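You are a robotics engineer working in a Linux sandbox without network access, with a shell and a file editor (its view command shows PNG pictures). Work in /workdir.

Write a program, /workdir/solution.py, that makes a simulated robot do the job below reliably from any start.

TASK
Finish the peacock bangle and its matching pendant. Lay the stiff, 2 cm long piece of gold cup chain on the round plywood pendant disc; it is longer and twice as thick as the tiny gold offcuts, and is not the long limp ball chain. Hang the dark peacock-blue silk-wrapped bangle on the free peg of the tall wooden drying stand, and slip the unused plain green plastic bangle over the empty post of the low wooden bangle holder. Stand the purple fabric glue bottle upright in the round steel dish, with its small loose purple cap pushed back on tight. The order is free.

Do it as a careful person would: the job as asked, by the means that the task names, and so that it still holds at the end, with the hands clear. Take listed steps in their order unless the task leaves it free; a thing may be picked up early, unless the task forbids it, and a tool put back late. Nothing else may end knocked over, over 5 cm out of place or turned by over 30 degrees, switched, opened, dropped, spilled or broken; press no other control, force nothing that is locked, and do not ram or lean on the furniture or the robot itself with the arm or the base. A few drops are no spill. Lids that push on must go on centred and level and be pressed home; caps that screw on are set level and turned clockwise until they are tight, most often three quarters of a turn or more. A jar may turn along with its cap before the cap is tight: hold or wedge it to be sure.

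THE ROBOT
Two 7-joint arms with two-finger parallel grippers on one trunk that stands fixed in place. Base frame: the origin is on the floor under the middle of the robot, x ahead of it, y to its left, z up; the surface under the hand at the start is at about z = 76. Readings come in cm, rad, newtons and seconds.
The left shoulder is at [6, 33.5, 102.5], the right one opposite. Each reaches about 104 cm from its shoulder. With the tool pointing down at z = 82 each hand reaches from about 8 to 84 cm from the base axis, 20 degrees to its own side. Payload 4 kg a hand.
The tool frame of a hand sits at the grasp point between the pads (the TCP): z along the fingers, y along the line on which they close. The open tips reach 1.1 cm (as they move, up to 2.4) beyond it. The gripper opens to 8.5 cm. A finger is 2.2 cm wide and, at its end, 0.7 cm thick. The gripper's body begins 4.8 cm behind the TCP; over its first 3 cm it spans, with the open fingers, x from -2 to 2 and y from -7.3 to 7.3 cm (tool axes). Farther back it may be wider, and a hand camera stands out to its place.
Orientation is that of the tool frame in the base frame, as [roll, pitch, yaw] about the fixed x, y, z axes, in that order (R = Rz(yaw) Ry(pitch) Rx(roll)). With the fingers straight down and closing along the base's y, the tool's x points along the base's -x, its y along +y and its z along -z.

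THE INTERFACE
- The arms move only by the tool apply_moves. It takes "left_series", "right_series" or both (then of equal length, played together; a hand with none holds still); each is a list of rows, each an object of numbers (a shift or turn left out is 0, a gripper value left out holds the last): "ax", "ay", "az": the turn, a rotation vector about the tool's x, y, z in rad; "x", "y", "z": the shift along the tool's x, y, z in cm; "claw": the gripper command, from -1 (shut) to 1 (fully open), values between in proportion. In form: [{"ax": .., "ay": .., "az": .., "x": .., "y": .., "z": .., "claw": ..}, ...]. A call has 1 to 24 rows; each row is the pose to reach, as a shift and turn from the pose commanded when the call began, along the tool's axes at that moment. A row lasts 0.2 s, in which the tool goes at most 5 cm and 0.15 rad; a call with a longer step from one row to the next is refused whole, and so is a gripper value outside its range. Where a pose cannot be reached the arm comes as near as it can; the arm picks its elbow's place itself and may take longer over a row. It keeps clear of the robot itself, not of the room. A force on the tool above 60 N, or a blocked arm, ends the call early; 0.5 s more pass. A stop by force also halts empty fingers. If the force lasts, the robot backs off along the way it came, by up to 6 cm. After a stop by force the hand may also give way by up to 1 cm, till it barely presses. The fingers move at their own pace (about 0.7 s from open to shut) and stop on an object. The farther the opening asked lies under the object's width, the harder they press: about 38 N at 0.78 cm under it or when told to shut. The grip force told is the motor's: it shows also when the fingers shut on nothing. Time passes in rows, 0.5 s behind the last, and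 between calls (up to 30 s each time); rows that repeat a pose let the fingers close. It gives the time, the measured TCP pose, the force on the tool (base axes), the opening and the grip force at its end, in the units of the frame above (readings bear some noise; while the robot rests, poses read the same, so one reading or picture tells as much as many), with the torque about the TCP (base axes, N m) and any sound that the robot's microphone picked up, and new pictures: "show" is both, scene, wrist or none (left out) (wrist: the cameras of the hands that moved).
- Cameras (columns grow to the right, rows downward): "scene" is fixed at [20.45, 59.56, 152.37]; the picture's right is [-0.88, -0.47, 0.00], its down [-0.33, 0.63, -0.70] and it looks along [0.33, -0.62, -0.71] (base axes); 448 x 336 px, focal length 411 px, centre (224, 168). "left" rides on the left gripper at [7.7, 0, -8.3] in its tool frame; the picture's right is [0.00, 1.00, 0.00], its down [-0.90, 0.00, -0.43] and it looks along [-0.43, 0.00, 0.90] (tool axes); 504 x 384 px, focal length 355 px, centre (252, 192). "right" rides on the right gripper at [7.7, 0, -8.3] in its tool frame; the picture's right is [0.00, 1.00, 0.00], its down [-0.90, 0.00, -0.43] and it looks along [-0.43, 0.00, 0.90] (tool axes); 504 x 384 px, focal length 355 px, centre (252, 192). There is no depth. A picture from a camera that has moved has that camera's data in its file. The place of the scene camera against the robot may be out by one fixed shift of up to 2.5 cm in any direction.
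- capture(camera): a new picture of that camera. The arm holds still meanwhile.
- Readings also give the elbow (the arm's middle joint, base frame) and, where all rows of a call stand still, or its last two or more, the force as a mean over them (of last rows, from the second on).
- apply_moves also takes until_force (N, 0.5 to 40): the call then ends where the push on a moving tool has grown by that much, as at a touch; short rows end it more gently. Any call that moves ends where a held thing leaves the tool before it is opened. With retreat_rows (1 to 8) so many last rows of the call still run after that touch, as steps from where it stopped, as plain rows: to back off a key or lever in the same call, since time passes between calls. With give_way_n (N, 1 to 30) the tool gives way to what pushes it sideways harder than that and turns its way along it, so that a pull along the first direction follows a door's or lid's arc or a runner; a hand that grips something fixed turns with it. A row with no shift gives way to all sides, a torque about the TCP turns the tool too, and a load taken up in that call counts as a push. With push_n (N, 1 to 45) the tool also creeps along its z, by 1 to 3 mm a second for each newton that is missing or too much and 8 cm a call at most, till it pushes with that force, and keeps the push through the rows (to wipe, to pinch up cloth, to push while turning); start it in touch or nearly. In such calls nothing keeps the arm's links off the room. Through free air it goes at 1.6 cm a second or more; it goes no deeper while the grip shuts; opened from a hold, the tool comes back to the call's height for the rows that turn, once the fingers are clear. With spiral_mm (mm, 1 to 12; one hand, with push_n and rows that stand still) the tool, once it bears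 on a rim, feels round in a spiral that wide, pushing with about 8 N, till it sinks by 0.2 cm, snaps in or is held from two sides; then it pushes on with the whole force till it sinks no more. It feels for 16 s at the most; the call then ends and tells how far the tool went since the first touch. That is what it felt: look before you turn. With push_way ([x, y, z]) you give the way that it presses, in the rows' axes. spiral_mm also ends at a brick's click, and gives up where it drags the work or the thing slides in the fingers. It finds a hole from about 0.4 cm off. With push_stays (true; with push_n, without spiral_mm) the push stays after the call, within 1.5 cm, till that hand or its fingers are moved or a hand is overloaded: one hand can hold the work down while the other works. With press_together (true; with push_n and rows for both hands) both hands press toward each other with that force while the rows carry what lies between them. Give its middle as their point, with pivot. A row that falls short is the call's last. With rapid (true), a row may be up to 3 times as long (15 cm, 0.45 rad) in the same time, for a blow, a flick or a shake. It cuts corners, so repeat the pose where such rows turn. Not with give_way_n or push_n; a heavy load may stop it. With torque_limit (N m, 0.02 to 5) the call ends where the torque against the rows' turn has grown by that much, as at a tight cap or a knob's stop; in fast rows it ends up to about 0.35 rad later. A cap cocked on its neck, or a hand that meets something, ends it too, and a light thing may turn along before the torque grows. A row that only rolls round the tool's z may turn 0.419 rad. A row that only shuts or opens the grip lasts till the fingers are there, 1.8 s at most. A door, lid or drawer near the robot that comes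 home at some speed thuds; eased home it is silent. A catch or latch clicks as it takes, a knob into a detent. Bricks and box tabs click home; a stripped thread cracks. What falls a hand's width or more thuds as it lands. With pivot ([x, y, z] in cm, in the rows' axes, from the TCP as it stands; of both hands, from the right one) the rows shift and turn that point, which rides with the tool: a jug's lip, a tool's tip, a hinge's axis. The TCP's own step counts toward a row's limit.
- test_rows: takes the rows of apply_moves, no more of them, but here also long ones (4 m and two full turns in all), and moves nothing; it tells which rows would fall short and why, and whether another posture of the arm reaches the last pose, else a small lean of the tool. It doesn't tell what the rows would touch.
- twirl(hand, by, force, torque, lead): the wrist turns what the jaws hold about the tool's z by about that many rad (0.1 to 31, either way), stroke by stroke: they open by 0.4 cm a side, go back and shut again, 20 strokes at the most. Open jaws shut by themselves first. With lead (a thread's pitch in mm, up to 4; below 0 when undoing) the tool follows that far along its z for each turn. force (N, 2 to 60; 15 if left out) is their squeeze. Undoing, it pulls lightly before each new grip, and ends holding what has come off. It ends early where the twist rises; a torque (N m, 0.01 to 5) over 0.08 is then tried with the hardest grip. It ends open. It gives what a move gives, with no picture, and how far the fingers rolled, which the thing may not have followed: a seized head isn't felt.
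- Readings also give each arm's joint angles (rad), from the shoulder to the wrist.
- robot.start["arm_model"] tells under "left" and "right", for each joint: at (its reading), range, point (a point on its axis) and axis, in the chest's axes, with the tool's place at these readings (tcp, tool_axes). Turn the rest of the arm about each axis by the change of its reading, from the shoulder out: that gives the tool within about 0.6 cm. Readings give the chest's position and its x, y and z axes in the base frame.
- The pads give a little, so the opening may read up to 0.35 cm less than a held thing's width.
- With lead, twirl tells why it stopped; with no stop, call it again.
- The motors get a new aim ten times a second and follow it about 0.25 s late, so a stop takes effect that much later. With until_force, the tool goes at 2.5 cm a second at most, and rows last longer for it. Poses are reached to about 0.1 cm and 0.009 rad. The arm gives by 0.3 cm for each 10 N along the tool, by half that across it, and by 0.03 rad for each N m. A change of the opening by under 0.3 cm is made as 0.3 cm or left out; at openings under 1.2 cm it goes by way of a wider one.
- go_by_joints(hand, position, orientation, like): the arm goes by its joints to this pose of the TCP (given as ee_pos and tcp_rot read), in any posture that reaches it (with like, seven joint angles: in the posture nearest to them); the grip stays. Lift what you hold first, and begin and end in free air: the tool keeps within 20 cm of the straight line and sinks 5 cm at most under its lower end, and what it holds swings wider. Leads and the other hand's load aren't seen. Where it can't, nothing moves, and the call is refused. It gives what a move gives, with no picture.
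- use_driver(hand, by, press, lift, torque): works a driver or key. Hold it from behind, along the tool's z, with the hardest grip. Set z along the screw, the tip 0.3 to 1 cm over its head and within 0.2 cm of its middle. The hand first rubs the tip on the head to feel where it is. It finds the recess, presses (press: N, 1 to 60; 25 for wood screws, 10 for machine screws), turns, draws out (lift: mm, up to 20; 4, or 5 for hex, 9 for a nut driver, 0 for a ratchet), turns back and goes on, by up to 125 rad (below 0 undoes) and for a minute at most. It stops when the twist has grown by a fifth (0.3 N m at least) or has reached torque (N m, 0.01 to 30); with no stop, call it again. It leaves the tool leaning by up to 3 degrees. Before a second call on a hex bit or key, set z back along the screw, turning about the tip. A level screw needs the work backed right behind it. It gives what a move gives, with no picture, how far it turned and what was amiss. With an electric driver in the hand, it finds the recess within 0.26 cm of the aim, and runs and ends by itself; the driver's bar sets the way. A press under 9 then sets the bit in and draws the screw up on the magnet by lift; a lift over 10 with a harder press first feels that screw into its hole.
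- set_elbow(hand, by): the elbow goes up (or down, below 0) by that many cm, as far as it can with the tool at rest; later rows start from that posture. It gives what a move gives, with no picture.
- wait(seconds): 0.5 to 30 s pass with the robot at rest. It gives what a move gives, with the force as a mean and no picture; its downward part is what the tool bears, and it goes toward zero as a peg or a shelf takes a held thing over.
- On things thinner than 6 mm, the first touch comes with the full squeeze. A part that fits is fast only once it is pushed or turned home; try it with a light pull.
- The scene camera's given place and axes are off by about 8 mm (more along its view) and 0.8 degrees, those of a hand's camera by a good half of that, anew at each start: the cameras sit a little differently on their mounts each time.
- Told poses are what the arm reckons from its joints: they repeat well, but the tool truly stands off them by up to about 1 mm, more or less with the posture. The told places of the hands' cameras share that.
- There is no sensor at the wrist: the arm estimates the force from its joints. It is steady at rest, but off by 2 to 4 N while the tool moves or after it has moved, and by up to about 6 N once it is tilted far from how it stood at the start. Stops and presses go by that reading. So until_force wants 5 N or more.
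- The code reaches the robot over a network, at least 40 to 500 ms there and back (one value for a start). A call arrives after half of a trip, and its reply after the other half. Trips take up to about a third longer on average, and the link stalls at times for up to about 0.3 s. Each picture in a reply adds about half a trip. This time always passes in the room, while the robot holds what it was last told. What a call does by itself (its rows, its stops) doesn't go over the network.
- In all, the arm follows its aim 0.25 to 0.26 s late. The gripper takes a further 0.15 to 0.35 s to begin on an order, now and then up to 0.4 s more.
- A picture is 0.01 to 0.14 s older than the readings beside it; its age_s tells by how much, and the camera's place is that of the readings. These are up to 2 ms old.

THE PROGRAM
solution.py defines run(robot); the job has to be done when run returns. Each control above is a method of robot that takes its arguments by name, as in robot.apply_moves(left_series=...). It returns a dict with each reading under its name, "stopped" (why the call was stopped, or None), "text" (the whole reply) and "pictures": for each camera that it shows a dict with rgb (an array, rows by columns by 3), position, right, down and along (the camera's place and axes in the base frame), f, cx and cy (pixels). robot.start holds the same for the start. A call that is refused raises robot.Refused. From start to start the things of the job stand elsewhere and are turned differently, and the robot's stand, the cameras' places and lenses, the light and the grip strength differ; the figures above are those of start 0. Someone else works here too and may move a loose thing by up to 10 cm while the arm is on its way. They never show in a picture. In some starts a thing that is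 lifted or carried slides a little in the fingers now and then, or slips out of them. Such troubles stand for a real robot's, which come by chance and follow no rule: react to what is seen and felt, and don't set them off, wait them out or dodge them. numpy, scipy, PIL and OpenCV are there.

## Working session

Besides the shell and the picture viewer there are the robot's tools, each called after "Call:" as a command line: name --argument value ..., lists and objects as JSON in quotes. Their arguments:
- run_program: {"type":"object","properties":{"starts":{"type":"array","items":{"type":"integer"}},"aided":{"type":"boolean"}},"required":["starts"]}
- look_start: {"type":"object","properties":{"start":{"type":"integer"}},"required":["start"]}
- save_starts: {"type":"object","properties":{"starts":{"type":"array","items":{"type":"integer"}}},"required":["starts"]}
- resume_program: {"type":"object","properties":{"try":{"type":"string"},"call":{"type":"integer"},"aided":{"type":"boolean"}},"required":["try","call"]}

Start 0 reads:
time_s: 0.0
left_ee_pos: [43.63, 14.4, 112.38]
left_tcp_rot: [-3.14, -0.002, 3.138]
left_ft_force: [0.0, 0.0, 0.0]
left_wrist_torque: [0.0, 0.0, 0.0]
left_opening: 8.53
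left_grasp_force: 0.0
left_joint angles: [0.077, 0.298, -0.543, 1.299, 0.15, 1.585, 2.548]
left_elbow: [18.09, 32.7, 142.79]
right_ee_pos: [41.47, -19.88, 112.33]
right_tcp_rot: [-3.141, 0.002, -3.141]
right_ft_force: [0.0, 0.0, 0.0]
right_wrist_torque: [0.0, 0.0, 0.0]
right_opening: 8.53
right_grasp_force: 0.0
right_joint angles: [-0.216, 0.213, -0.724, 1.426, 0.141, 1.553, 2.644]
right_elbow: [14.1, -35.49, 143.72]
chest position: [0.0, 0.01, 102.46]
chest axes: [[1.0, -0.0002, 0.0], [0.0002, 1.0, 0.0], [0.0, 0.0, 1.0]]
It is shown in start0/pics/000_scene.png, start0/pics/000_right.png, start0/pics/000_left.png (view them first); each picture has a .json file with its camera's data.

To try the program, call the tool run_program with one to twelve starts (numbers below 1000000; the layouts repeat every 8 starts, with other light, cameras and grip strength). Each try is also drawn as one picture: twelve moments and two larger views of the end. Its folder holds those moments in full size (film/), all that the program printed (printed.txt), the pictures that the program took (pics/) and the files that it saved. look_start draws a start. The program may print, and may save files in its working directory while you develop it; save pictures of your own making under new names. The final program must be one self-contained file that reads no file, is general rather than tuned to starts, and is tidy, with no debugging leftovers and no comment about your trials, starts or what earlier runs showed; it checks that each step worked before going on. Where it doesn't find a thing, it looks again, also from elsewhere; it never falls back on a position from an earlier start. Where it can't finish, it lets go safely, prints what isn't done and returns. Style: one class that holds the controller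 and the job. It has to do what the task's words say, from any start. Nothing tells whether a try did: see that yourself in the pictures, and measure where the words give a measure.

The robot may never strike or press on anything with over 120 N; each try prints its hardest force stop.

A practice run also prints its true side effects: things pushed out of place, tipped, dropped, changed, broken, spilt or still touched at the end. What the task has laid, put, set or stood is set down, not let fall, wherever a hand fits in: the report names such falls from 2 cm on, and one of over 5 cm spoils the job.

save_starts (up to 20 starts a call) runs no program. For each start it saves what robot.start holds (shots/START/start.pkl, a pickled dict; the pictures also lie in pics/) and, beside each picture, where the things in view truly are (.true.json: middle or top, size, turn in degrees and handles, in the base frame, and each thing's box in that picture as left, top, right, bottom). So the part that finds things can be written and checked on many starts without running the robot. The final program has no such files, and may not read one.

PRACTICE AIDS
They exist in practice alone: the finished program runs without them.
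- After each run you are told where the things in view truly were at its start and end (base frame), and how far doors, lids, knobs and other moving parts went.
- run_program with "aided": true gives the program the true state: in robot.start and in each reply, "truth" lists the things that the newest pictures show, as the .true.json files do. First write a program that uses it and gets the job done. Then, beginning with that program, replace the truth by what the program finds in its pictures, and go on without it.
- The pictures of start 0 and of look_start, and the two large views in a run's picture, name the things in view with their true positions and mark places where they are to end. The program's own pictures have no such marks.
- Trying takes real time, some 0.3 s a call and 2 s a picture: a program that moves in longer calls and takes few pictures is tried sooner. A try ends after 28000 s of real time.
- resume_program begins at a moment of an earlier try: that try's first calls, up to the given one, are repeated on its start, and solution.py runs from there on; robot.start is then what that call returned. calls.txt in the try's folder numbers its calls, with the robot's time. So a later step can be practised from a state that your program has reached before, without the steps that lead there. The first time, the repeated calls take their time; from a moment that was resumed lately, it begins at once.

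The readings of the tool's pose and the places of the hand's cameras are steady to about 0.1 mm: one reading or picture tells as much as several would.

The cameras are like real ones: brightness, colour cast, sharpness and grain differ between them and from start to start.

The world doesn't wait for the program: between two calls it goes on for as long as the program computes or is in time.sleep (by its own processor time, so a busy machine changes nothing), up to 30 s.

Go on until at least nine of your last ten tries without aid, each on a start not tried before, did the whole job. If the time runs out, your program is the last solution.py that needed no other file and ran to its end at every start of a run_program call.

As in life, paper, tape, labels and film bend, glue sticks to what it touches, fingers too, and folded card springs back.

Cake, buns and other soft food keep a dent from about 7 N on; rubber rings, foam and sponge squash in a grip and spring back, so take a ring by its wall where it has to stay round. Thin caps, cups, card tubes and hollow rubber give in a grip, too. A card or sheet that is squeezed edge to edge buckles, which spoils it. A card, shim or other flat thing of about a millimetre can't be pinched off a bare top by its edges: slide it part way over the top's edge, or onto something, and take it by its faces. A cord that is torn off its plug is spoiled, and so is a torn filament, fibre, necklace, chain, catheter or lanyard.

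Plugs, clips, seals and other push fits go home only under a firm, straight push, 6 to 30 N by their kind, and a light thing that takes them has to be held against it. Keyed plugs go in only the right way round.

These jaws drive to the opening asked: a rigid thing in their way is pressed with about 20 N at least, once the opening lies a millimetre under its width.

```bash
cd /workdir; ls -laR . | head -50; cat start0/pics/*.json; nproc; free -g; python3 -c "import cv2, scipy, numpy; print(cv2.__version__, scipy.__version__, numpy.__version__)"; pip list 2>/dev/null
```

```text
.:
total 16
drwxr-xr-x  4 agent agent 4096 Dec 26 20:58 .
drwxr-xr-x 22 root  root  4096 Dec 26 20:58 ..
drwxr-xr-x  2 agent agent 4096 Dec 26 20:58 pics
drwxr-xr-x  3 agent agent 4096 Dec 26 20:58 start0

./pics:
total 8
drwxr-xr-x 2 agent agent 4096 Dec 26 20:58 .
drwxr-xr-x 4 agent agent 4096 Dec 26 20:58 ..

./start0:
total 12
drwxr-xr-x 3 agent agent 4096 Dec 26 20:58 .
drwxr-xr-x 4 agent agent 4096 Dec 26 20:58 ..
drwxr-xr-x 2 agent agent 4096 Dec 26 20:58 pics

./start0/pics:
total 1032
drwxr-xr-x 2 agent agent   4096 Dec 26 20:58 .
drwxr-xr-x 3 agent agent   4096 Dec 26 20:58 ..
-rw-r--r-- 1 agent agent    190 Jan  1  1970 000_left.json
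-rw-r--r-- 1 agent agent 352277 Jan  1  1970 000_left.png
-rw-r--r-- 1 agent agent    191 Jan  1  1970 000_right.json
-rw-r--r-- 1 agent agent 408211 Jan  1  1970 000_right.png
-rw-r--r-- 1 agent agent    196 Jan  1  1970 000_scene.json
-rw-r--r-- 1 agent agent 269644 Jan  1  1970 000_scene.png
{"position": [35.91, 14.43, 120.73], "right": [0.0046, 1.0, -0.0006], "down": [0.9038, -0.004, 0.428], "along": [0.428, -0.0025, -0.9038], "f": 355.4, "cx": 252.0, "cy": 192.0, "age_s": 0.1}{"position": [33.75, -19.9, 120.6], "right": [0.0001, 1.0, 0.002], "down": [0.9023, -0.0009, 0.4309], "along": [0.4309, 0.0017, -0.9023], "f": 355.4, "cx": 252.0, "cy": 192.0, "age_s": 0.095}{"position": [20.45, 59.56, 152.37], "right": [-0.8843, -0.4669, 0.0], "down": [-0.3323, 0.6294, -0.7025], "along": [0.328, -0.6212, -0.7117], "f": 410.9, "cx": 224.0, "cy": 168.0, "age_s": 0.095}2
               total        used        free      shared  buff/cache   available
Mem:               3           0           3           0           0           3
Swap:              0           0           0
4.12.0 1.16.1 2.3.5
```

View /workdir/start0/pics/000_scene.png

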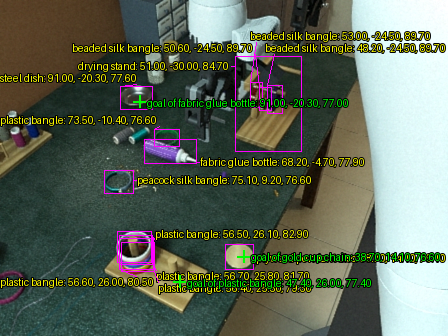

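View /workdir/start0/pics/000_right.png

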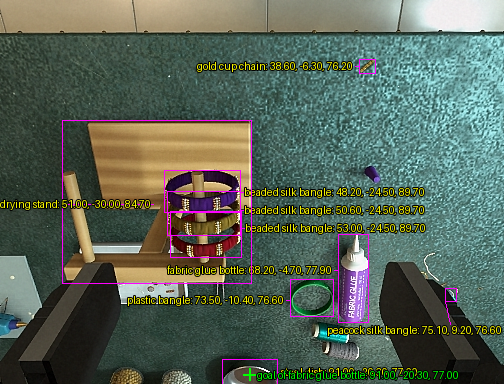

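View /workdir/start0/pics/000_left.png

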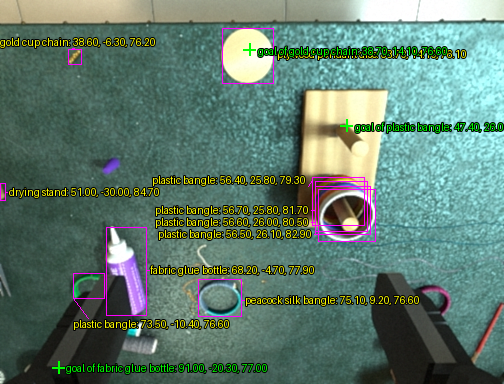

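Call:
save_starts --starts '[0,1,2,3,4,5,6,7,8,9,10,11,12,13,14,15,16,17,18,19]'

```text
shots/0: start.pkl, pics/000_scene.true.json, pics/000_right.true.json, pics/000_left.true.json
shots/1: start.pkl, pics/000_scene.true.json, pics/000_right.true.json, pics/000_left.true.json
shots/2: start.pkl, pics/000_scene.true.json, pics/000_right.true.json, pics/000_left.true.json
shots/3: start.pkl, pics/000_scene.true.json, pics/000_right.true.json, pics/000_left.true.json
shots/4: start.pkl, pics/000_scene.true.json, pics/000_right.true.json, pics/000_left.true.json
shots/5: start.pkl, pics/000_scene.true.json, pics/000_right.true.json, pics/000_left.true.json
shots/6: start.pkl, pics/000_scene.true.json, pics/000_right.true.json, pics/000_left.true.json
shots/7: start.pkl, pics/000_scene.true.json, pics/000_right.true.json, pics/000_left.true.json
shots/8: start.pkl, pics/000_scene.true.json, pics/000_right.true.json, pics/000_left.true.json
shots/9: start.pkl, pics/000_scene.true.json, pics/000_right.true.json, pics/000_left.true.json
shots/10: start.pkl, pics/000_scene.true.json, pics/000_right.true.json, pics/000_left.true.json
shots/11: start.pkl, pics/000_scene.true.json, pics/000_right.true.json, pics/000_left.true.json
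shots/12: start.pkl, pics/000_scene.true.json, pics/000_right.true.json, pics/000_left.true.json
shots/13: start.pkl, pics/000_scene.true.json, pics/000_right.true.json, pics/000_left.true.json
shots/14: start.pkl, pics/000_scene.true.json, pics/000_right.true.json, pics/000_left.true.json
shots/15: start.pkl, pics/000_scene.true.json, pics/000_right.true.json, pics/000_left.true.json
shots/16: start.pkl, pics/000_scene.true.json, pics/000_right.true.json, pics/000_left.true.json
shots/17: start.pkl, pics/000_scene.true.json, pics/000_right.true.json, pics/000_left.true.json
shots/18: start.pkl, pics/000_scene.true.json, pics/000_right.true.json, pics/000_left.true.json
shots/19: start.pkl, pics/000_scene.true.json, pics/000_right.true.json, pics/000_left.true.json
```

```bash
cd /workdir; ls shots/0 shots/0/pics; cat shots/0/pics/000_scene.true.json; echo; cat shots/0/pics/000_right.true.json; echo; python3 -c "
import pickle
d=pickle.load(open('shots/0/start.pkl','rb'))
for k,v in d.items():
    if k=='pictures':
        for c,p in v.items(): print(c,{a:(b if a!='rgb' else b.shape) for a,b in p.items()})
    else: print(k,':',v)
"
```

```text
shots/0:
pics
start.pkl

shots/0/pics:
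000_left.json
000_left.png
000_left.true.json
000_right.json
000_right.png
000_right.true.json
000_scene.json
000_scene.png
000_scene.true.json
{"time_s": 0.0, "things": [{"name": "gold cup chain", "centre": [38.6, -6.3, 76.2], "size": [2.0, 0.4, 0.4], "yaw": -48.0, "tilt": 0, "foot_top_z": [76.0, 76.3]}, {"name": "plywood pendant disc", "centre": [38.7, 14.1, 76.1], "size": [6.0, 6.0, 0.3], "yaw": 116.0, "tilt": 0, "foot_top_z": [76.0, 76.3], "box": [225, 244, 253, 269]}, {"name": "peacock silk bangle", "centre": [75.1, 9.2, 76.6], "size": [7.0, 7.0, 1.3], "yaw": -90.0, "tilt": 0, "foot_top_z": [76.0, 77.3], "box": [104, 170, 133, 193]}, {"name": "drying peg", "top": [50.0, -35.5, 92.7], "size": [1.0, 8.4], "yaw": -90.0}, {"name": "plastic bangle", "centre": [73.5, -10.4, 76.6], "size": [6.8, 6.8, 1.2], "yaw": -90.0, "tilt": 0, "foot_top_z": [76.0, 77.2], "box": [154, 129, 179, 146]}, {"name": "front bangle post", "top": [47.4, 26.0, 77.4], "size": [9.0, 9.0], "yaw": -90.0}, {"name": "fabric glue bottle", "centre": [68.2, -4.7, 77.9], "size": [3.8, 3.8, 14.6], "yaw": 94.0, "tilt": 90, "foot_top_z": [75.6, 80.3], "box": [144, 139, 196, 163]}, {"name": "steel dish", "centre": [91.0, -20.3, 77.6], "size": [9.6, 9.4, 3.1], "yaw": 58.0, "tilt": 0, "foot_top_z": [76.0, 79.1], "box": [120, 86, 152, 109]}, {"name": "beaded silk bangle", "centre": [48.2, -24.5, 89.7], "size": [7.3, 7.3, 1.3], "yaw": -90.0, "tilt": 90, "foot_top_z": [85.1, 94.3], "box": [267, 85, 282, 113]}, {"name": "beaded silk bangle", "centre": [50.6, -24.5, 89.7], "size": [7.3, 7.3, 1.3], "yaw": -90.0, "tilt": 90, "foot_top_z": [85.1, 94.3], "box": [259, 87, 271, 110]}, {"name": "beaded silk bangle", "centre": [53.0, -24.5, 89.7], "size": [7.3, 7.3, 1.3], "yaw": -90.0, "tilt": 90, "foot_top_z": [85.1, 94.3],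 "box": [250, 82, 262, 107]}, {"name": "plastic bangle", "centre": [56.5, 26.1, 82.9], "size": [6.8, 6.8, 1.2], "yaw": -18.0, "tilt": 1, "foot_top_z": [82.3, 83.6], "box": [117, 231, 151, 262]}, {"name": "plastic bangle", "centre": [56.7, 25.8, 81.7], "size": [6.8, 6.8, 1.2], "yaw": -36.0, "tilt": 1, "foot_top_z": [81.1, 82.4], "box": [119, 235, 152, 264]}, {"name": "drying stand", "centre": [51.0, -30.0, 84.7], "size": [20.0, 12.0, 17.5], "yaw": -90.0, "tilt": 0, "foot_top_z": [76.0, 93.5], "box": [235, 56, 301, 151]}, {"name": "plastic bangle", "centre": [56.6, 26.0, 80.5], "size": [6.8, 6.8, 1.2], "yaw": -54.0, "tilt": 1, "foot_top_z": [79.9, 81.2], "box": [119, 238, 153, 269]}, {"name": "plastic bangle", "centre": [56.4, 25.8, 79.3], "size": [6.8, 6.8, 1.2], "yaw": -72.0, "tilt": 1, "foot_top_z": [78.7, 80.0], "box": [121, 242, 154, 271]}]}
{"time_s": 0.0, "things": [{"name": "gold cup chain", "centre": [38.6, -6.3, 76.2], "size": [2.0, 0.4, 0.4], "yaw": -48.0, "tilt": 0, "foot_top_z": [76.0, 76.3], "box": [359, 59, 375, 73]}, {"name": "plywood pendant disc", "centre": [38.7, 14.1, 76.1], "size": [6.0, 6.0, 0.3], "yaw": 116.0, "tilt": 0, "foot_top_z": [76.0, 76.3]}, {"name": "peacock silk bangle", "centre": [75.1, 9.2, 76.6], "size": [7.0, 7.0, 1.3], "yaw": -90.0, "tilt": 0, "foot_top_z": [76.0, 77.3], "box": [445, 288, 456, 301]}, {"name": "drying peg", "top": [50.0, -35.5, 92.7], "size": [1.0, 8.4], "yaw": -90.0}, {"name": "plastic bangle", "centre": [73.5, -10.4, 76.6], "size": [6.8, 6.8, 1.2], "yaw": -90.0, "tilt": 0, "foot_top_z": [76.0, 77.2], "box": [290, 279, 333, 316]}, {"name": "front bangle post", "top": [47.4, 26.0, 77.4], "size": [9.0, 9.0], "yaw": -90.0}, {"name": "fabric glue bottle", "centre": [68.2, -4.7, 77.9], "size": [3.8, 3.8, 14.6], "yaw": 94.0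, "tilt": 90, "foot_top_z": [75.6, 80.3], "box": [338, 234, 368, 322]}, {"name": "steel dish", "centre": [91.0, -20.3, 77.6], "size": [9.6, 9.4, 3.1], "yaw": 58.0, "tilt": 0, "foot_top_z": [76.0, 79.1], "box": [222, 359, 277, 384]}, {"name": "beaded silk bangle", "centre": [48.2, -24.5, 89.7], "size": [7.3, 7.3, 1.3], "yaw": -90.0, "tilt": 90, "foot_top_z": [85.1, 94.3], "box": [164, 170, 240, 212]}, {"name": "beaded silk bangle", "centre": [50.6, -24.5, 89.7], "size": [7.3, 7.3, 1.3], "yaw": -90.0, "tilt": 90, "foot_top_z": [85.1, 94.3], "box": [167, 191, 240, 235]}, {"name": "beaded silk bangle", "centre": [53.0, -24.5, 89.7], "size": [7.3, 7.3, 1.3], "yaw": -90.0, "tilt": 90, "foot_top_z": [85.1, 94.3], "box": [170, 211, 241, 257]}, {"name": "plastic bangle", "centre": [56.5, 26.1, 82.9], "size": [6.8, 6.8, 1.2], "yaw": -18.0, "tilt": 1, "foot_top_z": [82.3, 83.6]}, {"name": "plastic bangle", "centre": [56.7, 25.8, 81.7], "size": [6.8, 6.8, 1.2], "yaw": -36.0, "tilt": 1, "foot_top_z": [81.1, 82.4]}, {"name": "drying stand", "centre": [51.0, -30.0, 84.7], "size": [20.0, 12.0, 17.5], "yaw": -90.0, "tilt": 0, "foot_top_z": [76.0, 93.5], "box": [62, 120, 251, 283]}, {"name": "plastic bangle", "centre": [56.6, 26.0, 80.5], "size": [6.8, 6.8, 1.2], "yaw": -54.0, "tilt": 1, "foot_top_z": [79.9, 81.2]}, {"name": "plastic bangle", "centre": [56.4, 25.8, 79.3], "size": [6.8, 6.8, 1.2], "yaw": -72.0, "tilt": 1, "foot_top_z": [78.7, 80.0]}]}
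stopped : None
text : time_s: 0.0
left_ee_pos: [43.63, 14.4, 112.38]
left_tcp_rot: [-3.14, -0.002, 3.138]
left_ft_force: [0.0, 0.0, 0.0]
left_wrist_torque: [0.0, 0.0, 0.0]
left_opening: 8.53
left_grasp_force: 0.0
left_joint angles: [0.077, 0.298, -0.543, 1.299, 0.15, 1.585, 2.548]
left_elbow: [18.09, 32.7, 142.79]
right_ee_pos: [41.47, -19.88, 112.33]
right_tcp_rot: [-3.141, 0.002, -3.141]
right_ft_force: [0.0, 0.0, 0.0]
right_wrist_torque: [0.0, 0.0, 0.0]
right_opening: 8.53
right_grasp_force: 0.0
right_joint angles: [-0.216, 0.213, -0.724, 1.426, 0.141, 1.553, 2.644]
right_elbow: [14.1, -35.49, 143.72]
chest position: [0.0, 0.01, 102.46]
chest axes: [[1.0, -0.0002, 0.0], [0.0002, 1.0, 0.0], [0.0, 0.0, 1.0]]
time_s : 0.0
left_ee_pos : [43.63, 14.4, 112.38]
left_tcp_rot : [-3.14, -0.002, 3.138]
left_ft_force : [0.0, 0.0, 0.0]
left_wrist_torque : [0.0, 0.0, 0.0]
left_opening : 8.53
left_grasp_force : 0.0
left_joint angles : [0.077, 0.298, -0.543, 1.299, 0.15, 1.585, 2.548]
left_elbow : [18.09, 32.7, 142.79]
right_ee_pos : [41.47, -19.88, 112.33]
right_tcp_rot : [-3.141, 0.002, -3.141]
right_ft_force : [0.0, 0.0, 0.0]
right_wrist_torque : [0.0, 0.0, 0.0]
right_opening : 8.53
right_grasp_force : 0.0
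right_joint angles : [-0.216, 0.213, -0.724, 1.426, 0.141, 1.553, 2.644]
right_elbow : [14.1, -35.49, 143.72]
chest position : [0.0, 0.01, 102.46]
chest axes : [[1.0, -0.0002, 0.0], [0.0002, 1.0, 0.0], [0.0, 0.0, 1.0]]
scene {'position': array([ 20.45,  59.56, 152.37]), 'right': array([-0.8843, -0.4669,  0.    ]), 'down': array([-0.3323,  0.6294, -0.7025]), 'along': array([ 0.328 , -0.6212, -0.7117]), 'f': 410.9, 'cx': 224.0, 'cy': 168.0, 'age_s': 0.095, 'rgb': (336, 448, 3)}
right {'position': array([ 33.75, -19.9 , 120.6 ]), 'right': array([1.e-04, 1.e+00, 2.e-03]), 'down': array([ 9.023e-01, -9.000e-04,  4.309e-01]), 'along': array([ 0.4309,  0.0017, -0.9023]), 'f': 355.4, 'cx': 252.0, 'cy': 192.0, 'age_s': 0.095, 'rgb': (384, 504, 3)}
left {'position': array([ 35.91,  14.43, 120.73]), 'right': array([ 4.6e-03,  1.0e+00, -6.0e-04]), 'down': array([ 0.9038, -0.004 ,  0.428 ]), 'along': array([ 0.428 , -0.0025, -0.9038]), 'f': 355.4, 'cx': 252.0, 'cy': 192.0, 'age_s': 0.1, 'rgb': (384, 504, 3)}
arm_model : {'left': {'at': [0.07732, 0.2988, -0.54262, 1.29922, 0.14992, 1.58511, 2.54731], 'range': [[-3.05433, 3.05433], [-2.19911, 2.19911], [-3.05433, 3.05433], [0.03491, 2.53073], [-3.05433, 3.05433], [-2.04204, 2.04204], [-3.05433, 3.05433]], 'point': [[6.0, 33.0, -12.84], [6.04, 33.54, 0.0], [12.26, 33.69, 20.11], [18.08, 32.69, 40.31], [34.95, 20.44, 40.69], [43.69, 14.46, 40.83], [43.64, 14.41, 24.09]], 'axis': [[0.0, 0.0, -1.0], [0.0773, 0.997, 0.0], [0.2934, -0.0228, 0.9557], [0.5583, 0.8156, -0.152], [0.8263, -0.5631, 0.0136], [0.5631, 0.8264, -0.0027], [-0.0022, -0.0018, -1.0]], 'slides': [False, False, False, False, False, False, False], 'tcp': [43.61, 14.39, 9.88], 'tool_axes': [[-1.0, 0.0039, 0.0022], [0.0039, 1.0, -0.0018], [-0.0022, -0.0018, -1.0]]}, 'right': {'at':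 [-0.21712, 0.21328, -0.72466, 1.42611, 0.14067, 1.55352, 2.64365], 'range': [[-3.05433, 3.05433], [-2.19911, 2.19911], [-3.05433, 3.05433], [0.03491, 2.53073], [-3.05433, 3.05433], [-2.04204, 2.04204], [-3.05433, 3.05433]], 'point': [[6.0, -33.0, -12.84], [5.88, -33.52, 0.0], [10.1, -35.11, 20.56], [14.14, -35.51, 41.21], [32.15, -24.99, 40.97], [41.44, -19.91, 40.8], [41.45, -19.89, 24.05]], 'axis': [[0.0, 0.0, 1.0], [0.2154, 0.9765, 0.0], [-0.2067, 0.0456, -0.9773], [-0.4714, 0.8707, 0.1403], [-0.8782, -0.478, 0.016], [-0.4781, 0.8783, 0.0001], [-0.001, -0.0007, 1.0]], 'slides': [False, False, False, False, False, False, False], 'tcp': [41.47, -19.88, 9.85], 'tool_axes': [[-1.0, -0.0005, -0.001], [-0.0005, 1.0, 0.0007], [0.001, 0.0007, -1.0]]}}
```

```bash
cd /workdir; mkdir -p tools view; cat > tools/sheet0.py <<'E'
import pickle, json, numpy as np, cv2
for s in range(20):
    d=pickle.load(open(f'shots/{s}/start.pkl','rb'))
    th={}
    for c in ['scene','left','right']:
        for t in json.load(open(f'shots/{s}/pics/000_{c}.true.json'))['things']:
            th[(t['name'],tuple(t.get('centre',t.get('top'))))]=t
    print('==',s,d['left_ee_pos'],d['right_ee_pos'],d['chest position'], d['scene']['position'], d['scene']['f'], d['left']['f'], d['right']['f'])
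    for k,t in sorted(th.items()):
        if t['name']=='beaded silk bangle' or (t['name']=='plastic bangle' and k[1][2]>78): continue
        print('   ',k[0],k[1],t['size'],t['yaw'],t.get('tilt'))
    ims=[d[c]['rgb'] for c in ['scene','left','right']]
    ims[0]=cv2.resize(ims[0],(512,384),interpolation=cv2.INTER_CUBIC)
    cv2.imwrite(f'view/s{s}.png',np.hstack(ims)[:,:,::-1])
for k in range(0,20,4):
    cv2.imwrite(f'view/sheet{k}.png',np.vstack([cv2.imread(f'view/s{s}.png') for s in range(k,k+4)]))
E
python3 tools/sheet0.py
```

```text
Traceback (most recent call last):
  File "/workdir/tools/sheet0.py", line 8, in <module>
    print('==',s,d['left_ee_pos'],d['right_ee_pos'],d['chest position'], d['scene']['position'], d['scene']['f'], d['left']['f'], d['right']['f'])
                                                                         ~^^^^^^^^^
KeyError: 'scene'
```

View /workdir/view/sheet0.png

```text
The path /workdir/view/sheet0.png does not exist. Please provide a valid path.
```

View /workdir/view/sheet4.png

```text
The path /workdir/view/sheet4.png does not exist. Please provide a valid path.
```

```bash
cd /workdir; sed -i "s/d\['scene'\]/d['pictures']['scene']/g; s/d\['left'\]/d['pictures']['left']/g; s/d\['right'\]/d['pictures']['right']/g; s/d\[c\]/d['pictures'][c]/g" tools/sheet0.py; python3 tools/sheet0.py
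```

```text
== 0 [43.63, 14.4, 112.38] [41.47, -19.88, 112.33] [0.0, 0.01, 102.46] [ 20.45  59.56 152.37] 410.9 355.4 355.4
    drying peg (50.0, -35.5, 92.7) [1.0, 8.4] -90.0 None
    drying stand (51.0, -30.0, 84.7) [20.0, 12.0, 17.5] -90.0 0
    fabric glue bottle (68.2, -4.7, 77.9) [3.8, 3.8, 14.6] 94.0 90
    front bangle post (47.4, 26.0, 77.4) [9.0, 9.0] -90.0 None
    gold cup chain (38.6, -6.3, 76.2) [2.0, 0.4, 0.4] -48.0 0
    peacock silk bangle (75.1, 9.2, 76.6) [7.0, 7.0, 1.3] -90.0 0
    plastic bangle (73.5, -10.4, 76.6) [6.8, 6.8, 1.2] -90.0 0
    plywood pendant disc (38.7, 14.1, 76.1) [6.0, 6.0, 0.3] 116.0 0
    steel dish (91.0, -20.3, 77.6) [9.6, 9.4, 3.1] 58.0 0
== 1 [49.39, 22.58, 106.62] [49.87, -21.64, 103.6] [-0.01, 0.01, 102.48] [ 78.2  -66.87 134.08] 461.6 355.4 355.4
    drying peg (50.0, -25.5, 92.7) [1.0, 8.4] -90.0 None
    drying stand (51.0, -20.0, 84.7) [20.0, 12.0, 17.5] -90.0 0
    fabric glue bottle (68.2, 5.3, 77.9) [3.8, 3.8, 14.6] 94.0 90
    front bangle post (47.4, 36.0, 77.4) [9.0, 9.0] -90.0 None
    gold cup chain (68.7, 22.1, 76.2) [2.0, 0.4, 0.4] 163.0 0
    peacock silk bangle (75.1, 19.2, 76.6) [7.0, 7.0, 1.3] -90.0 0
    plastic bangle (73.5, -0.4, 76.6) [6.8, 6.8, 1.2] -90.0 0
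    plywood pendant disc (45.3, 21.4, 76.1) [6.0, 6.0, 0.3] -78.0 0
    steel dish (87.7, -12.9, 77.6) [9.6, 9.4, 3.1] 57.0 0
== 2 [43.61, 14.58, 111.86] [48.42, -24.69, 105.0] [0.02, -0.0, 102.48] [ 97.4  -63.24 192.01] 461.6 355.4 355.4
    drying peg (55.0, -30.5, 92.7) [1.0, 8.4] -90.0 None
    drying stand (56.0, -25.0, 84.7) [20.0, 12.0, 17.5] -90.0 0
    fabric glue bottle (73.2, 0.3, 77.9) [3.8, 3.8, 14.6] 94.0 90
    front bangle post (52.4, 31.0, 77.4) [9.0, 9.0] -90.0 None
    glue cap (57.0, 1.0, 77.5) [1.4, 1.4, 3.0] -90.0 0
    gold cup chain (47.8, -2.8, 76.2) [2.0, 0.4, 0.4] 99.0 0
    peacock silk bangle (80.1, 14.2, 76.6) [7.0, 7.0, 1.3] -90.0 0
    plastic bangle (78.5, -5.4, 76.6) [6.8, 6.8, 1.2] -90.0 0
    plywood pendant disc (45.4, 12.5, 76.1) [6.0, 6.0, 0.3] -112.0 0
    steel dish (96.0, -11.2, 77.6) [9.6, 9.4, 3.1] 163.0 0Traceback (most recent call last):
  File "/workdir/tools/sheet0.py", line 11, in <module>
    print('   ',k[0],k[1],t['size'],t['yaw'],t.get('tilt'))
                          ~^^^^^^^^
KeyError: 'size'
```

View /workdir/view/sheet0.png

```text
The path /workdir/view/sheet0.png does not exist. Please provide a valid path.
```

View /workdir/view/sheet4.png

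```text
The path /workdir/view/sheet4.png does not exist. Please provide a valid path.
```

```bash
cd /workdir; sed -i "s/print('   ',k\[0\].*/print('   ',k[0],k[1],{a:b for a,b in t.items() if a not in ('name','centre','top','box','foot_top_z')}) if s<9 else None/" tools/sheet0.py; python3 tools/sheet0.py
```

```text
== 0 [43.63, 14.4, 112.38] [41.47, -19.88, 112.33] [0.0, 0.01, 102.46] [ 20.45  59.56 152.37] 410.9 355.4 355.4
    drying peg (50.0, -35.5, 92.7) {'size': [1.0, 8.4], 'yaw': -90.0}
    drying stand (51.0, -30.0, 84.7) {'size': [20.0, 12.0, 17.5], 'yaw': -90.0, 'tilt': 0}
    fabric glue bottle (68.2, -4.7, 77.9) {'size': [3.8, 3.8, 14.6], 'yaw': 94.0, 'tilt': 90}
    front bangle post (47.4, 26.0, 77.4) {'size': [9.0, 9.0], 'yaw': -90.0}
    gold cup chain (38.6, -6.3, 76.2) {'size': [2.0, 0.4, 0.4], 'yaw': -48.0, 'tilt': 0}
    peacock silk bangle (75.1, 9.2, 76.6) {'size': [7.0, 7.0, 1.3], 'yaw': -90.0, 'tilt': 0}
    plastic bangle (73.5, -10.4, 76.6) {'size': [6.8, 6.8, 1.2], 'yaw': -90.0, 'tilt': 0}
    plywood pendant disc (38.7, 14.1, 76.1) {'size': [6.0, 6.0, 0.3], 'yaw': 116.0, 'tilt': 0}
    steel dish (91.0, -20.3, 77.6) {'size': [9.6, 9.4, 3.1], 'yaw': 58.0, 'tilt': 0}
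== 1 [49.39, 22.58, 106.62] [49.87, -21.64, 103.6] [-0.01, 0.01, 102.48] [ 78.2  -66.87 134.08] 461.6 355.4 355.4
    drying peg (50.0, -25.5, 92.7) {'size': [1.0, 8.4], 'yaw': -90.0}
    drying stand (51.0, -20.0, 84.7) {'size': [20.0, 12.0, 17.5], 'yaw': -90.0, 'tilt': 0}
    fabric glue bottle (68.2, 5.3, 77.9) {'size': [3.8, 3.8, 14.6], 'yaw': 94.0, 'tilt': 90}
    front bangle post (47.4, 36.0, 77.4) {'size': [9.0, 9.0], 'yaw': -90.0}
    gold cup chain (68.7, 22.1, 76.2) {'size': [2.0, 0.4, 0.4], 'yaw': 163.0, 'tilt': 0}
    peacock silk bangle (75.1, 19.2, 76.6) {'size': [7.0, 7.0, 1.3], 'yaw': -90.0, 'tilt': 0}
    plastic bangle (73.5, -0.4, 76.6) {'size': [6.8, 6.8, 1.2], 'yaw': -90.0, 'tilt': 0}
    plywood pendant disc (45.3, 21.4, 76.1) {'size': [6.0, 6.0, 0.3], 'yaw': -78.0, 'tilt': 0}
    steel dish (87.7, -12.9, 77.6) {'size': [9.6, 9.4, 3.1], 'yaw': 57.0, 'tilt': 0}
== 2 [43.61, 14.58, 111.86] [48.42, -24.69, 105.0] [0.02, -0.0, 102.48] [ 97.4  -63.24 192.01] 461.6 355.4 355.4
    drying peg (55.0, -30.5, 92.7) {'size': [1.0, 8.4], 'yaw': -90.0}
    drying stand (56.0, -25.0, 84.7) {'size': [20.0, 12.0, 17.5], 'yaw': -90.0, 'tilt': 0}
    fabric glue bottle (73.2, 0.3, 77.9) {'size': [3.8, 3.8, 14.6], 'yaw': 94.0, 'tilt': 90}
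    front bangle post (52.4, 31.0, 77.4) {'size': [9.0, 9.0], 'yaw': -90.0}
    glue cap (57.0, 1.0, 77.5) {'size': [1.4, 1.4, 3.0], 'yaw': -90.0, 'tilt': 0}
    gold cup chain (47.8, -2.8, 76.2) {'size': [2.0, 0.4, 0.4], 'yaw': 99.0, 'tilt': 0}
    peacock silk bangle (80.1, 14.2, 76.6) {'size': [7.0, 7.0, 1.3], 'yaw': -90.0, 'tilt': 0}
    plastic bangle (78.5, -5.4, 76.6) {'size': [6.8, 6.8, 1.2], 'yaw': -90.0, 'tilt': 0}
    plywood pendant disc (45.4, 12.5, 76.1) {'size': [6.0, 6.0, 0.3], 'yaw': -112.0, 'tilt': 0}
    steel dish (96.0, -11.2, 77.6) {'size': [9.6, 9.4, 3.1], 'yaw': 163.0, 'tilt': 0}
    tweezer leg (72.3, -20.0, 76.4) {'moves': 'turns', 'axis': [0.0, 0.0, 1.0], 'pivot': [67.5, -19.5, 76.0], 'now': -0.0, 'shut_open': [0.0, 5.0]}
    tweezers (73.5, -19.4, 76.4) {'size': [12.0, 0.7, 0.9], 'yaw': -2.0, 'tilt': 0}
== 3 [49.55, 22.39, 102.89] [41.81, -19.26, 111.56] [0.01, -0.02, 102.49] [ 77.63 -70.89 148.11] 440.5 355.4 355.4
    bangle holder (52.0, 31.0, 80.6) {'size': [10.0, 19.0, 9.0], 'yaw': -90.0, 'tilt': 1}
    drying peg (50.0, -30.5, 92.7) {'size': [1.0, 8.4], 'yaw': -90.0}
    fabric glue bottle (68.2, 0.3, 77.9) {'size': [3.8, 3.8, 14.6], 'yaw': 94.0, 'tilt': 90}
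    front bangle post (47.4, 31.0, 77.4) {'size': [9.0, 9.0], 'yaw': -90.0}
    peacock silk bangle (75.1, 14.2, 76.6) {'size': [7.0, 7.0, 1.3], 'yaw': -90.0, 'tilt': 0}
    plastic bangle (73.6, -5.4, 76.6) {'size': [6.8, 6.8, 1.2], 'yaw': -90.0, 'tilt': 0}
    plywood pendant disc (47.7, 13.9, 76.1) {'size': [6.0, 6.0, 0.3], 'yaw': 153.0, 'tilt': 0}
    steel dish (91.4, -18.2, 77.6) {'size': [9.6, 9.4, 3.1], 'yaw': 161.0, 'tilt': 0}
== 4 [50.64, 19.88, 104.36] [43.32, -15.4, 112.3] [0.02, -0.01, 102.48] [ 95.41  41.19 153.96] 433.7 355.4 355.4
    drying peg (45.0, -30.5, 92.7) {'size': [1.0, 8.4], 'yaw': -90.0}
    fabric glue bottle (63.2, 0.3, 77.9) {'size': [3.8, 3.8, 14.6], 'yaw': 94.0, 'tilt': 90}
    front bangle post (42.4, 31.0, 77.4) {'size': [9.0, 9.0], 'yaw': -90.0}
    gold cup chain (66.4, 5.7, 76.2) {'size': [2.0, 0.4, 0.4], 'yaw': 51.0, 'tilt': 0}
    peacock silk bangle (70.1, 14.2, 76.6) {'size': [7.0, 7.0, 1.3], 'yaw': -90.0, 'tilt': 0}
    plastic bangle (68.5, -5.4, 76.6) {'size': [6.8, 6.8, 1.2], 'yaw': -90.0, 'tilt': 0}
    plywood pendant disc (42.3, 8.9, 76.1) {'size': [6.0, 6.0, 0.3], 'yaw': -38.0, 'tilt': 0}
    steel dish (81.4, -12.5, 77.6) {'size': [9.6, 9.4, 3.1], 'yaw': -84.0, 'tilt': 0}
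== 5 [41.98, 18.81, 112.74] [51.92, -16.23, 103.22] [0.01, -0.01, 102.48] [110.59 -18.68 159.8 ] 302.8 355.4 355.4
    drying peg (55.0, -25.5, 92.7) {'size': [1.0, 8.4], 'yaw': -90.0}
    drying stand (56.0, -20.0, 84.7) {'size': [20.0, 12.0, 17.5], 'yaw': -90.0, 'tilt': 0}
    fabric glue bottle (73.2, 5.3, 77.9) {'size': [3.8, 3.8, 14.6], 'yaw': 94.0, 'tilt': 90}
    front bangle post (52.4, 36.0, 77.4) {'size': [9.0, 9.0], 'yaw': -90.0}
    glue cap (57.0, 6.0, 77.5) {'size': [1.4, 1.4, 3.0], 'yaw': -90.0, 'tilt': 0}
    peacock silk bangle (80.1, 19.2, 76.6) {'size': [7.0, 7.0, 1.3], 'yaw': -90.0, 'tilt': 0}
    plastic bangle (78.5, -0.4, 76.6) {'size': [6.8, 6.8, 1.2], 'yaw': -90.0, 'tilt': 0}
    plywood pendant disc (50.1, 22.2, 76.1) {'size': [6.0, 6.0, 0.3], 'yaw': -3.0, 'tilt': 0}
    steel dish (93.2, -8.5, 77.6) {'size': [9.6, 9.4, 3.1], 'yaw': -83.0, 'tilt': 0}
    stone tray (73.5, -27.5, 76.7) {'size': [15.0, 11.0, 1.4], 'yaw': -90.0, 'tilt': 0}
    tweezer leg (72.3, -15.0, 76.4) {'moves': 'turns', 'axis': [0.0, 0.0, 1.0], 'pivot': [67.5, -14.5, 76.0], 'now': -0.0, 'shut_open': [0.0, 5.0]}
    tweezers (73.5, -14.4, 76.4) {'size': [12.0, 0.7, 0.9], 'yaw': -2.0, 'tilt': 0}
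== 6 [45.11, 8.88, 102.76] [49.71, -22.01, 102.73] [-0.02, 0.0, 102.48] [ 70.78 -63.47 158.3 ] 461.6 355.4 355.4
    drying peg (55.0, -35.5, 92.7) {'size': [1.0, 8.4], 'yaw': -90.0}
    drying stand (56.0, -30.0, 84.7) {'size': [20.0, 12.0, 17.5], 'yaw': -90.0, 'tilt': 0}
    fabric glue bottle (73.2, -4.7, 77.9) {'size': [3.8, 3.8, 14.6], 'yaw': 94.0, 'tilt': 90}
    front bangle post (52.4, 26.0, 77.4) {'size': [9.0, 9.0], 'yaw': -90.0}
    glue cap (57.0, -4.0, 77.5) {'size': [1.4, 1.4, 3.0], 'yaw': -90.0, 'tilt': 0}
    gold cup chain (48.1, -6.2, 76.2) {'size': [2.0, 0.4, 0.4], 'yaw': -139.0, 'tilt': 0}
    peacock silk bangle (80.1, 9.2, 76.6) {'size': [7.0, 7.0, 1.3], 'yaw': -90.0, 'tilt': 0}
    plastic bangle (78.5, -10.4, 76.6) {'size': [6.8, 6.8, 1.2], 'yaw': -90.0, 'tilt': 0}
    plywood pendant disc (53.5, 7.3, 76.1) {'size': [6.0, 6.0, 0.3], 'yaw': -8.0, 'tilt': 0}
    steel dish (92.3, -22.5, 77.6) {'size': [9.6, 9.4, 3.1], 'yaw': -47.0, 'tilt': 0}
== 7 [41.82, 19.32, 110.73] [40.85, -21.2, 110.04] [-0.0, -0.01, 102.49] [ 84.4   44.89 162.84] 408.8 355.4 355.4
    drying peg (45.0, -30.5, 92.7) {'size': [1.0, 8.4], 'yaw': -90.0}
    drying stand (46.0, -25.0, 84.7) {'size': [20.0, 12.0, 17.5], 'yaw': -90.0, 'tilt': 0}
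    fabric glue bottle (63.2, 0.3, 77.9) {'size': [3.8, 3.8, 14.6], 'yaw': 94.0, 'tilt': 90}
    front bangle post (42.4, 31.0, 77.4) {'size': [9.0, 9.0], 'yaw': -90.0}
    gold cup chain (40.8, 18.7, 76.2) {'size': [2.0, 0.4, 0.4], 'yaw': -19.0, 'tilt': 0}
    peacock silk bangle (70.1, 14.2, 76.6) {'size': [7.0, 7.0, 1.3], 'yaw': -90.0, 'tilt': 0}
    plastic bangle (68.5, -5.4, 76.6) {'size': [6.8, 6.8, 1.2], 'yaw': -90.0, 'tilt': 0}
    plywood pendant disc (32.8, 7.4, 76.1) {'size': [6.0, 6.0, 0.3], 'yaw': 166.0, 'tilt': 0}
    steel dish (85.5, -13.6, 77.6) {'size': [9.6, 9.4, 3.1], 'yaw': -102.0, 'tilt': 0}
== 8 [45.2, 8.7, 102.86] [42.09, -18.44, 111.75] [0.0, -0.0, 102.49] [ 99.19 -43.39 164.14] 330.3 355.4 355.4
    drying peg (50.0, -35.5, 92.7) {'size': [1.0, 8.4], 'yaw': -90.0}
    fabric glue bottle (68.2, -4.7, 77.9) {'size': [3.8, 3.8, 14.6], 'yaw': 94.0, 'tilt': 90}
    front bangle post (47.4, 26.0, 77.4) {'size': [9.0, 9.0], 'yaw': -90.0}
    glue cap (52.0, -4.0, 77.5) {'size': [1.4, 1.4, 3.0], 'yaw': -90.0, 'tilt': 0}
    gold cup chain (38.6, -6.3, 76.2) {'size': [2.0, 0.4, 0.4], 'yaw': -48.0, 'tilt': 0}
    peacock silk bangle (75.1, 9.2, 76.6) {'size': [7.0, 7.0, 1.3], 'yaw': -90.0, 'tilt': 0}
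    plastic bangle (73.6, -10.4, 76.6) {'size': [6.8, 6.8, 1.2], 'yaw': -90.0, 'tilt': 0}
    plywood pendant disc (38.7, 14.1, 76.1) {'size': [6.0, 6.0, 0.3], 'yaw': 116.0, 'tilt': 0}
    steel dish (91.0, -20.3, 77.6) {'size': [9.6, 9.4, 3.1], 'yaw': 58.0, 'tilt': 0}
== 9 [42.04, 18.62, 112.09] [43.74, -14.08, 106.5] [0.0, -0.01, 102.49] [ 93.   -41.17 158.63] 310.8 355.4 355.4
== 10 [43.16, 16.02, 110.91] [47.33, -26.82, 107.8] [-0.02, -0.01, 102.48] [ 50.18  74.19 142.41] 433.1 355.4 355.4
== 11 [43.28, 15.31, 107.48] [43.36, -15.15, 107.51] [0.01, -0.0, 102.48] [ 53.54  77.39 148.94] 423.2 355.4 355.4
== 12 [44.01, 13.36, 111.24] [43.52, -14.75, 104.78] [0.01, 0.01, 102.47] [ 99.97  37.13 152.35] 448.8 355.4 355.4
== 13 [28.9, 59.11, 108.61] [50.89, -19.07, 103.91] [0.01, 0.01, 102.48] [ 41.68  81.36 163.92] 461.6 355.4 355.4
== 14 [44.65, 11.02, 110.15] [44.82, -30.76, 107.57] [0.0, -0.0, 102.47] [ 89.62 -68.45 147.25] 412.3 355.4 355.4
== 15 [43.1, 15.96, 111.29] [43.21, -15.7, 106.8] [-0.0, 0.01, 102.46] [ 35.92  67.02 149.58] 419.4 355.4 355.4
== 16 [44.08, 13.1, 109.19] [48.86, -23.86, 103.15] [0.02, 0.01, 102.47] [102.98 -51.59 154.59] 320.0 355.4 355.4
== 17 [47.7, 25.99, 106.25] [42.03, -18.66, 112.46] [-0.01, 0.0, 102.47] [102.85  44.35 160.69] 417.2 355.4 355.4
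== 18 [44.23, 12.61, 106.06] [42.16, -18.43, 110.68] [-0.0, -0.02, 102.46] [ 70.84 -50.86 162.78] 461.6 355.4 355.4
== 19 [42.82, 16.77, 108.5] [42.8, -16.73, 112.05] [0.0, -0.01, 102.48] [ 16.55 -70.24 140.23] 461.6 355.4 355.4
```

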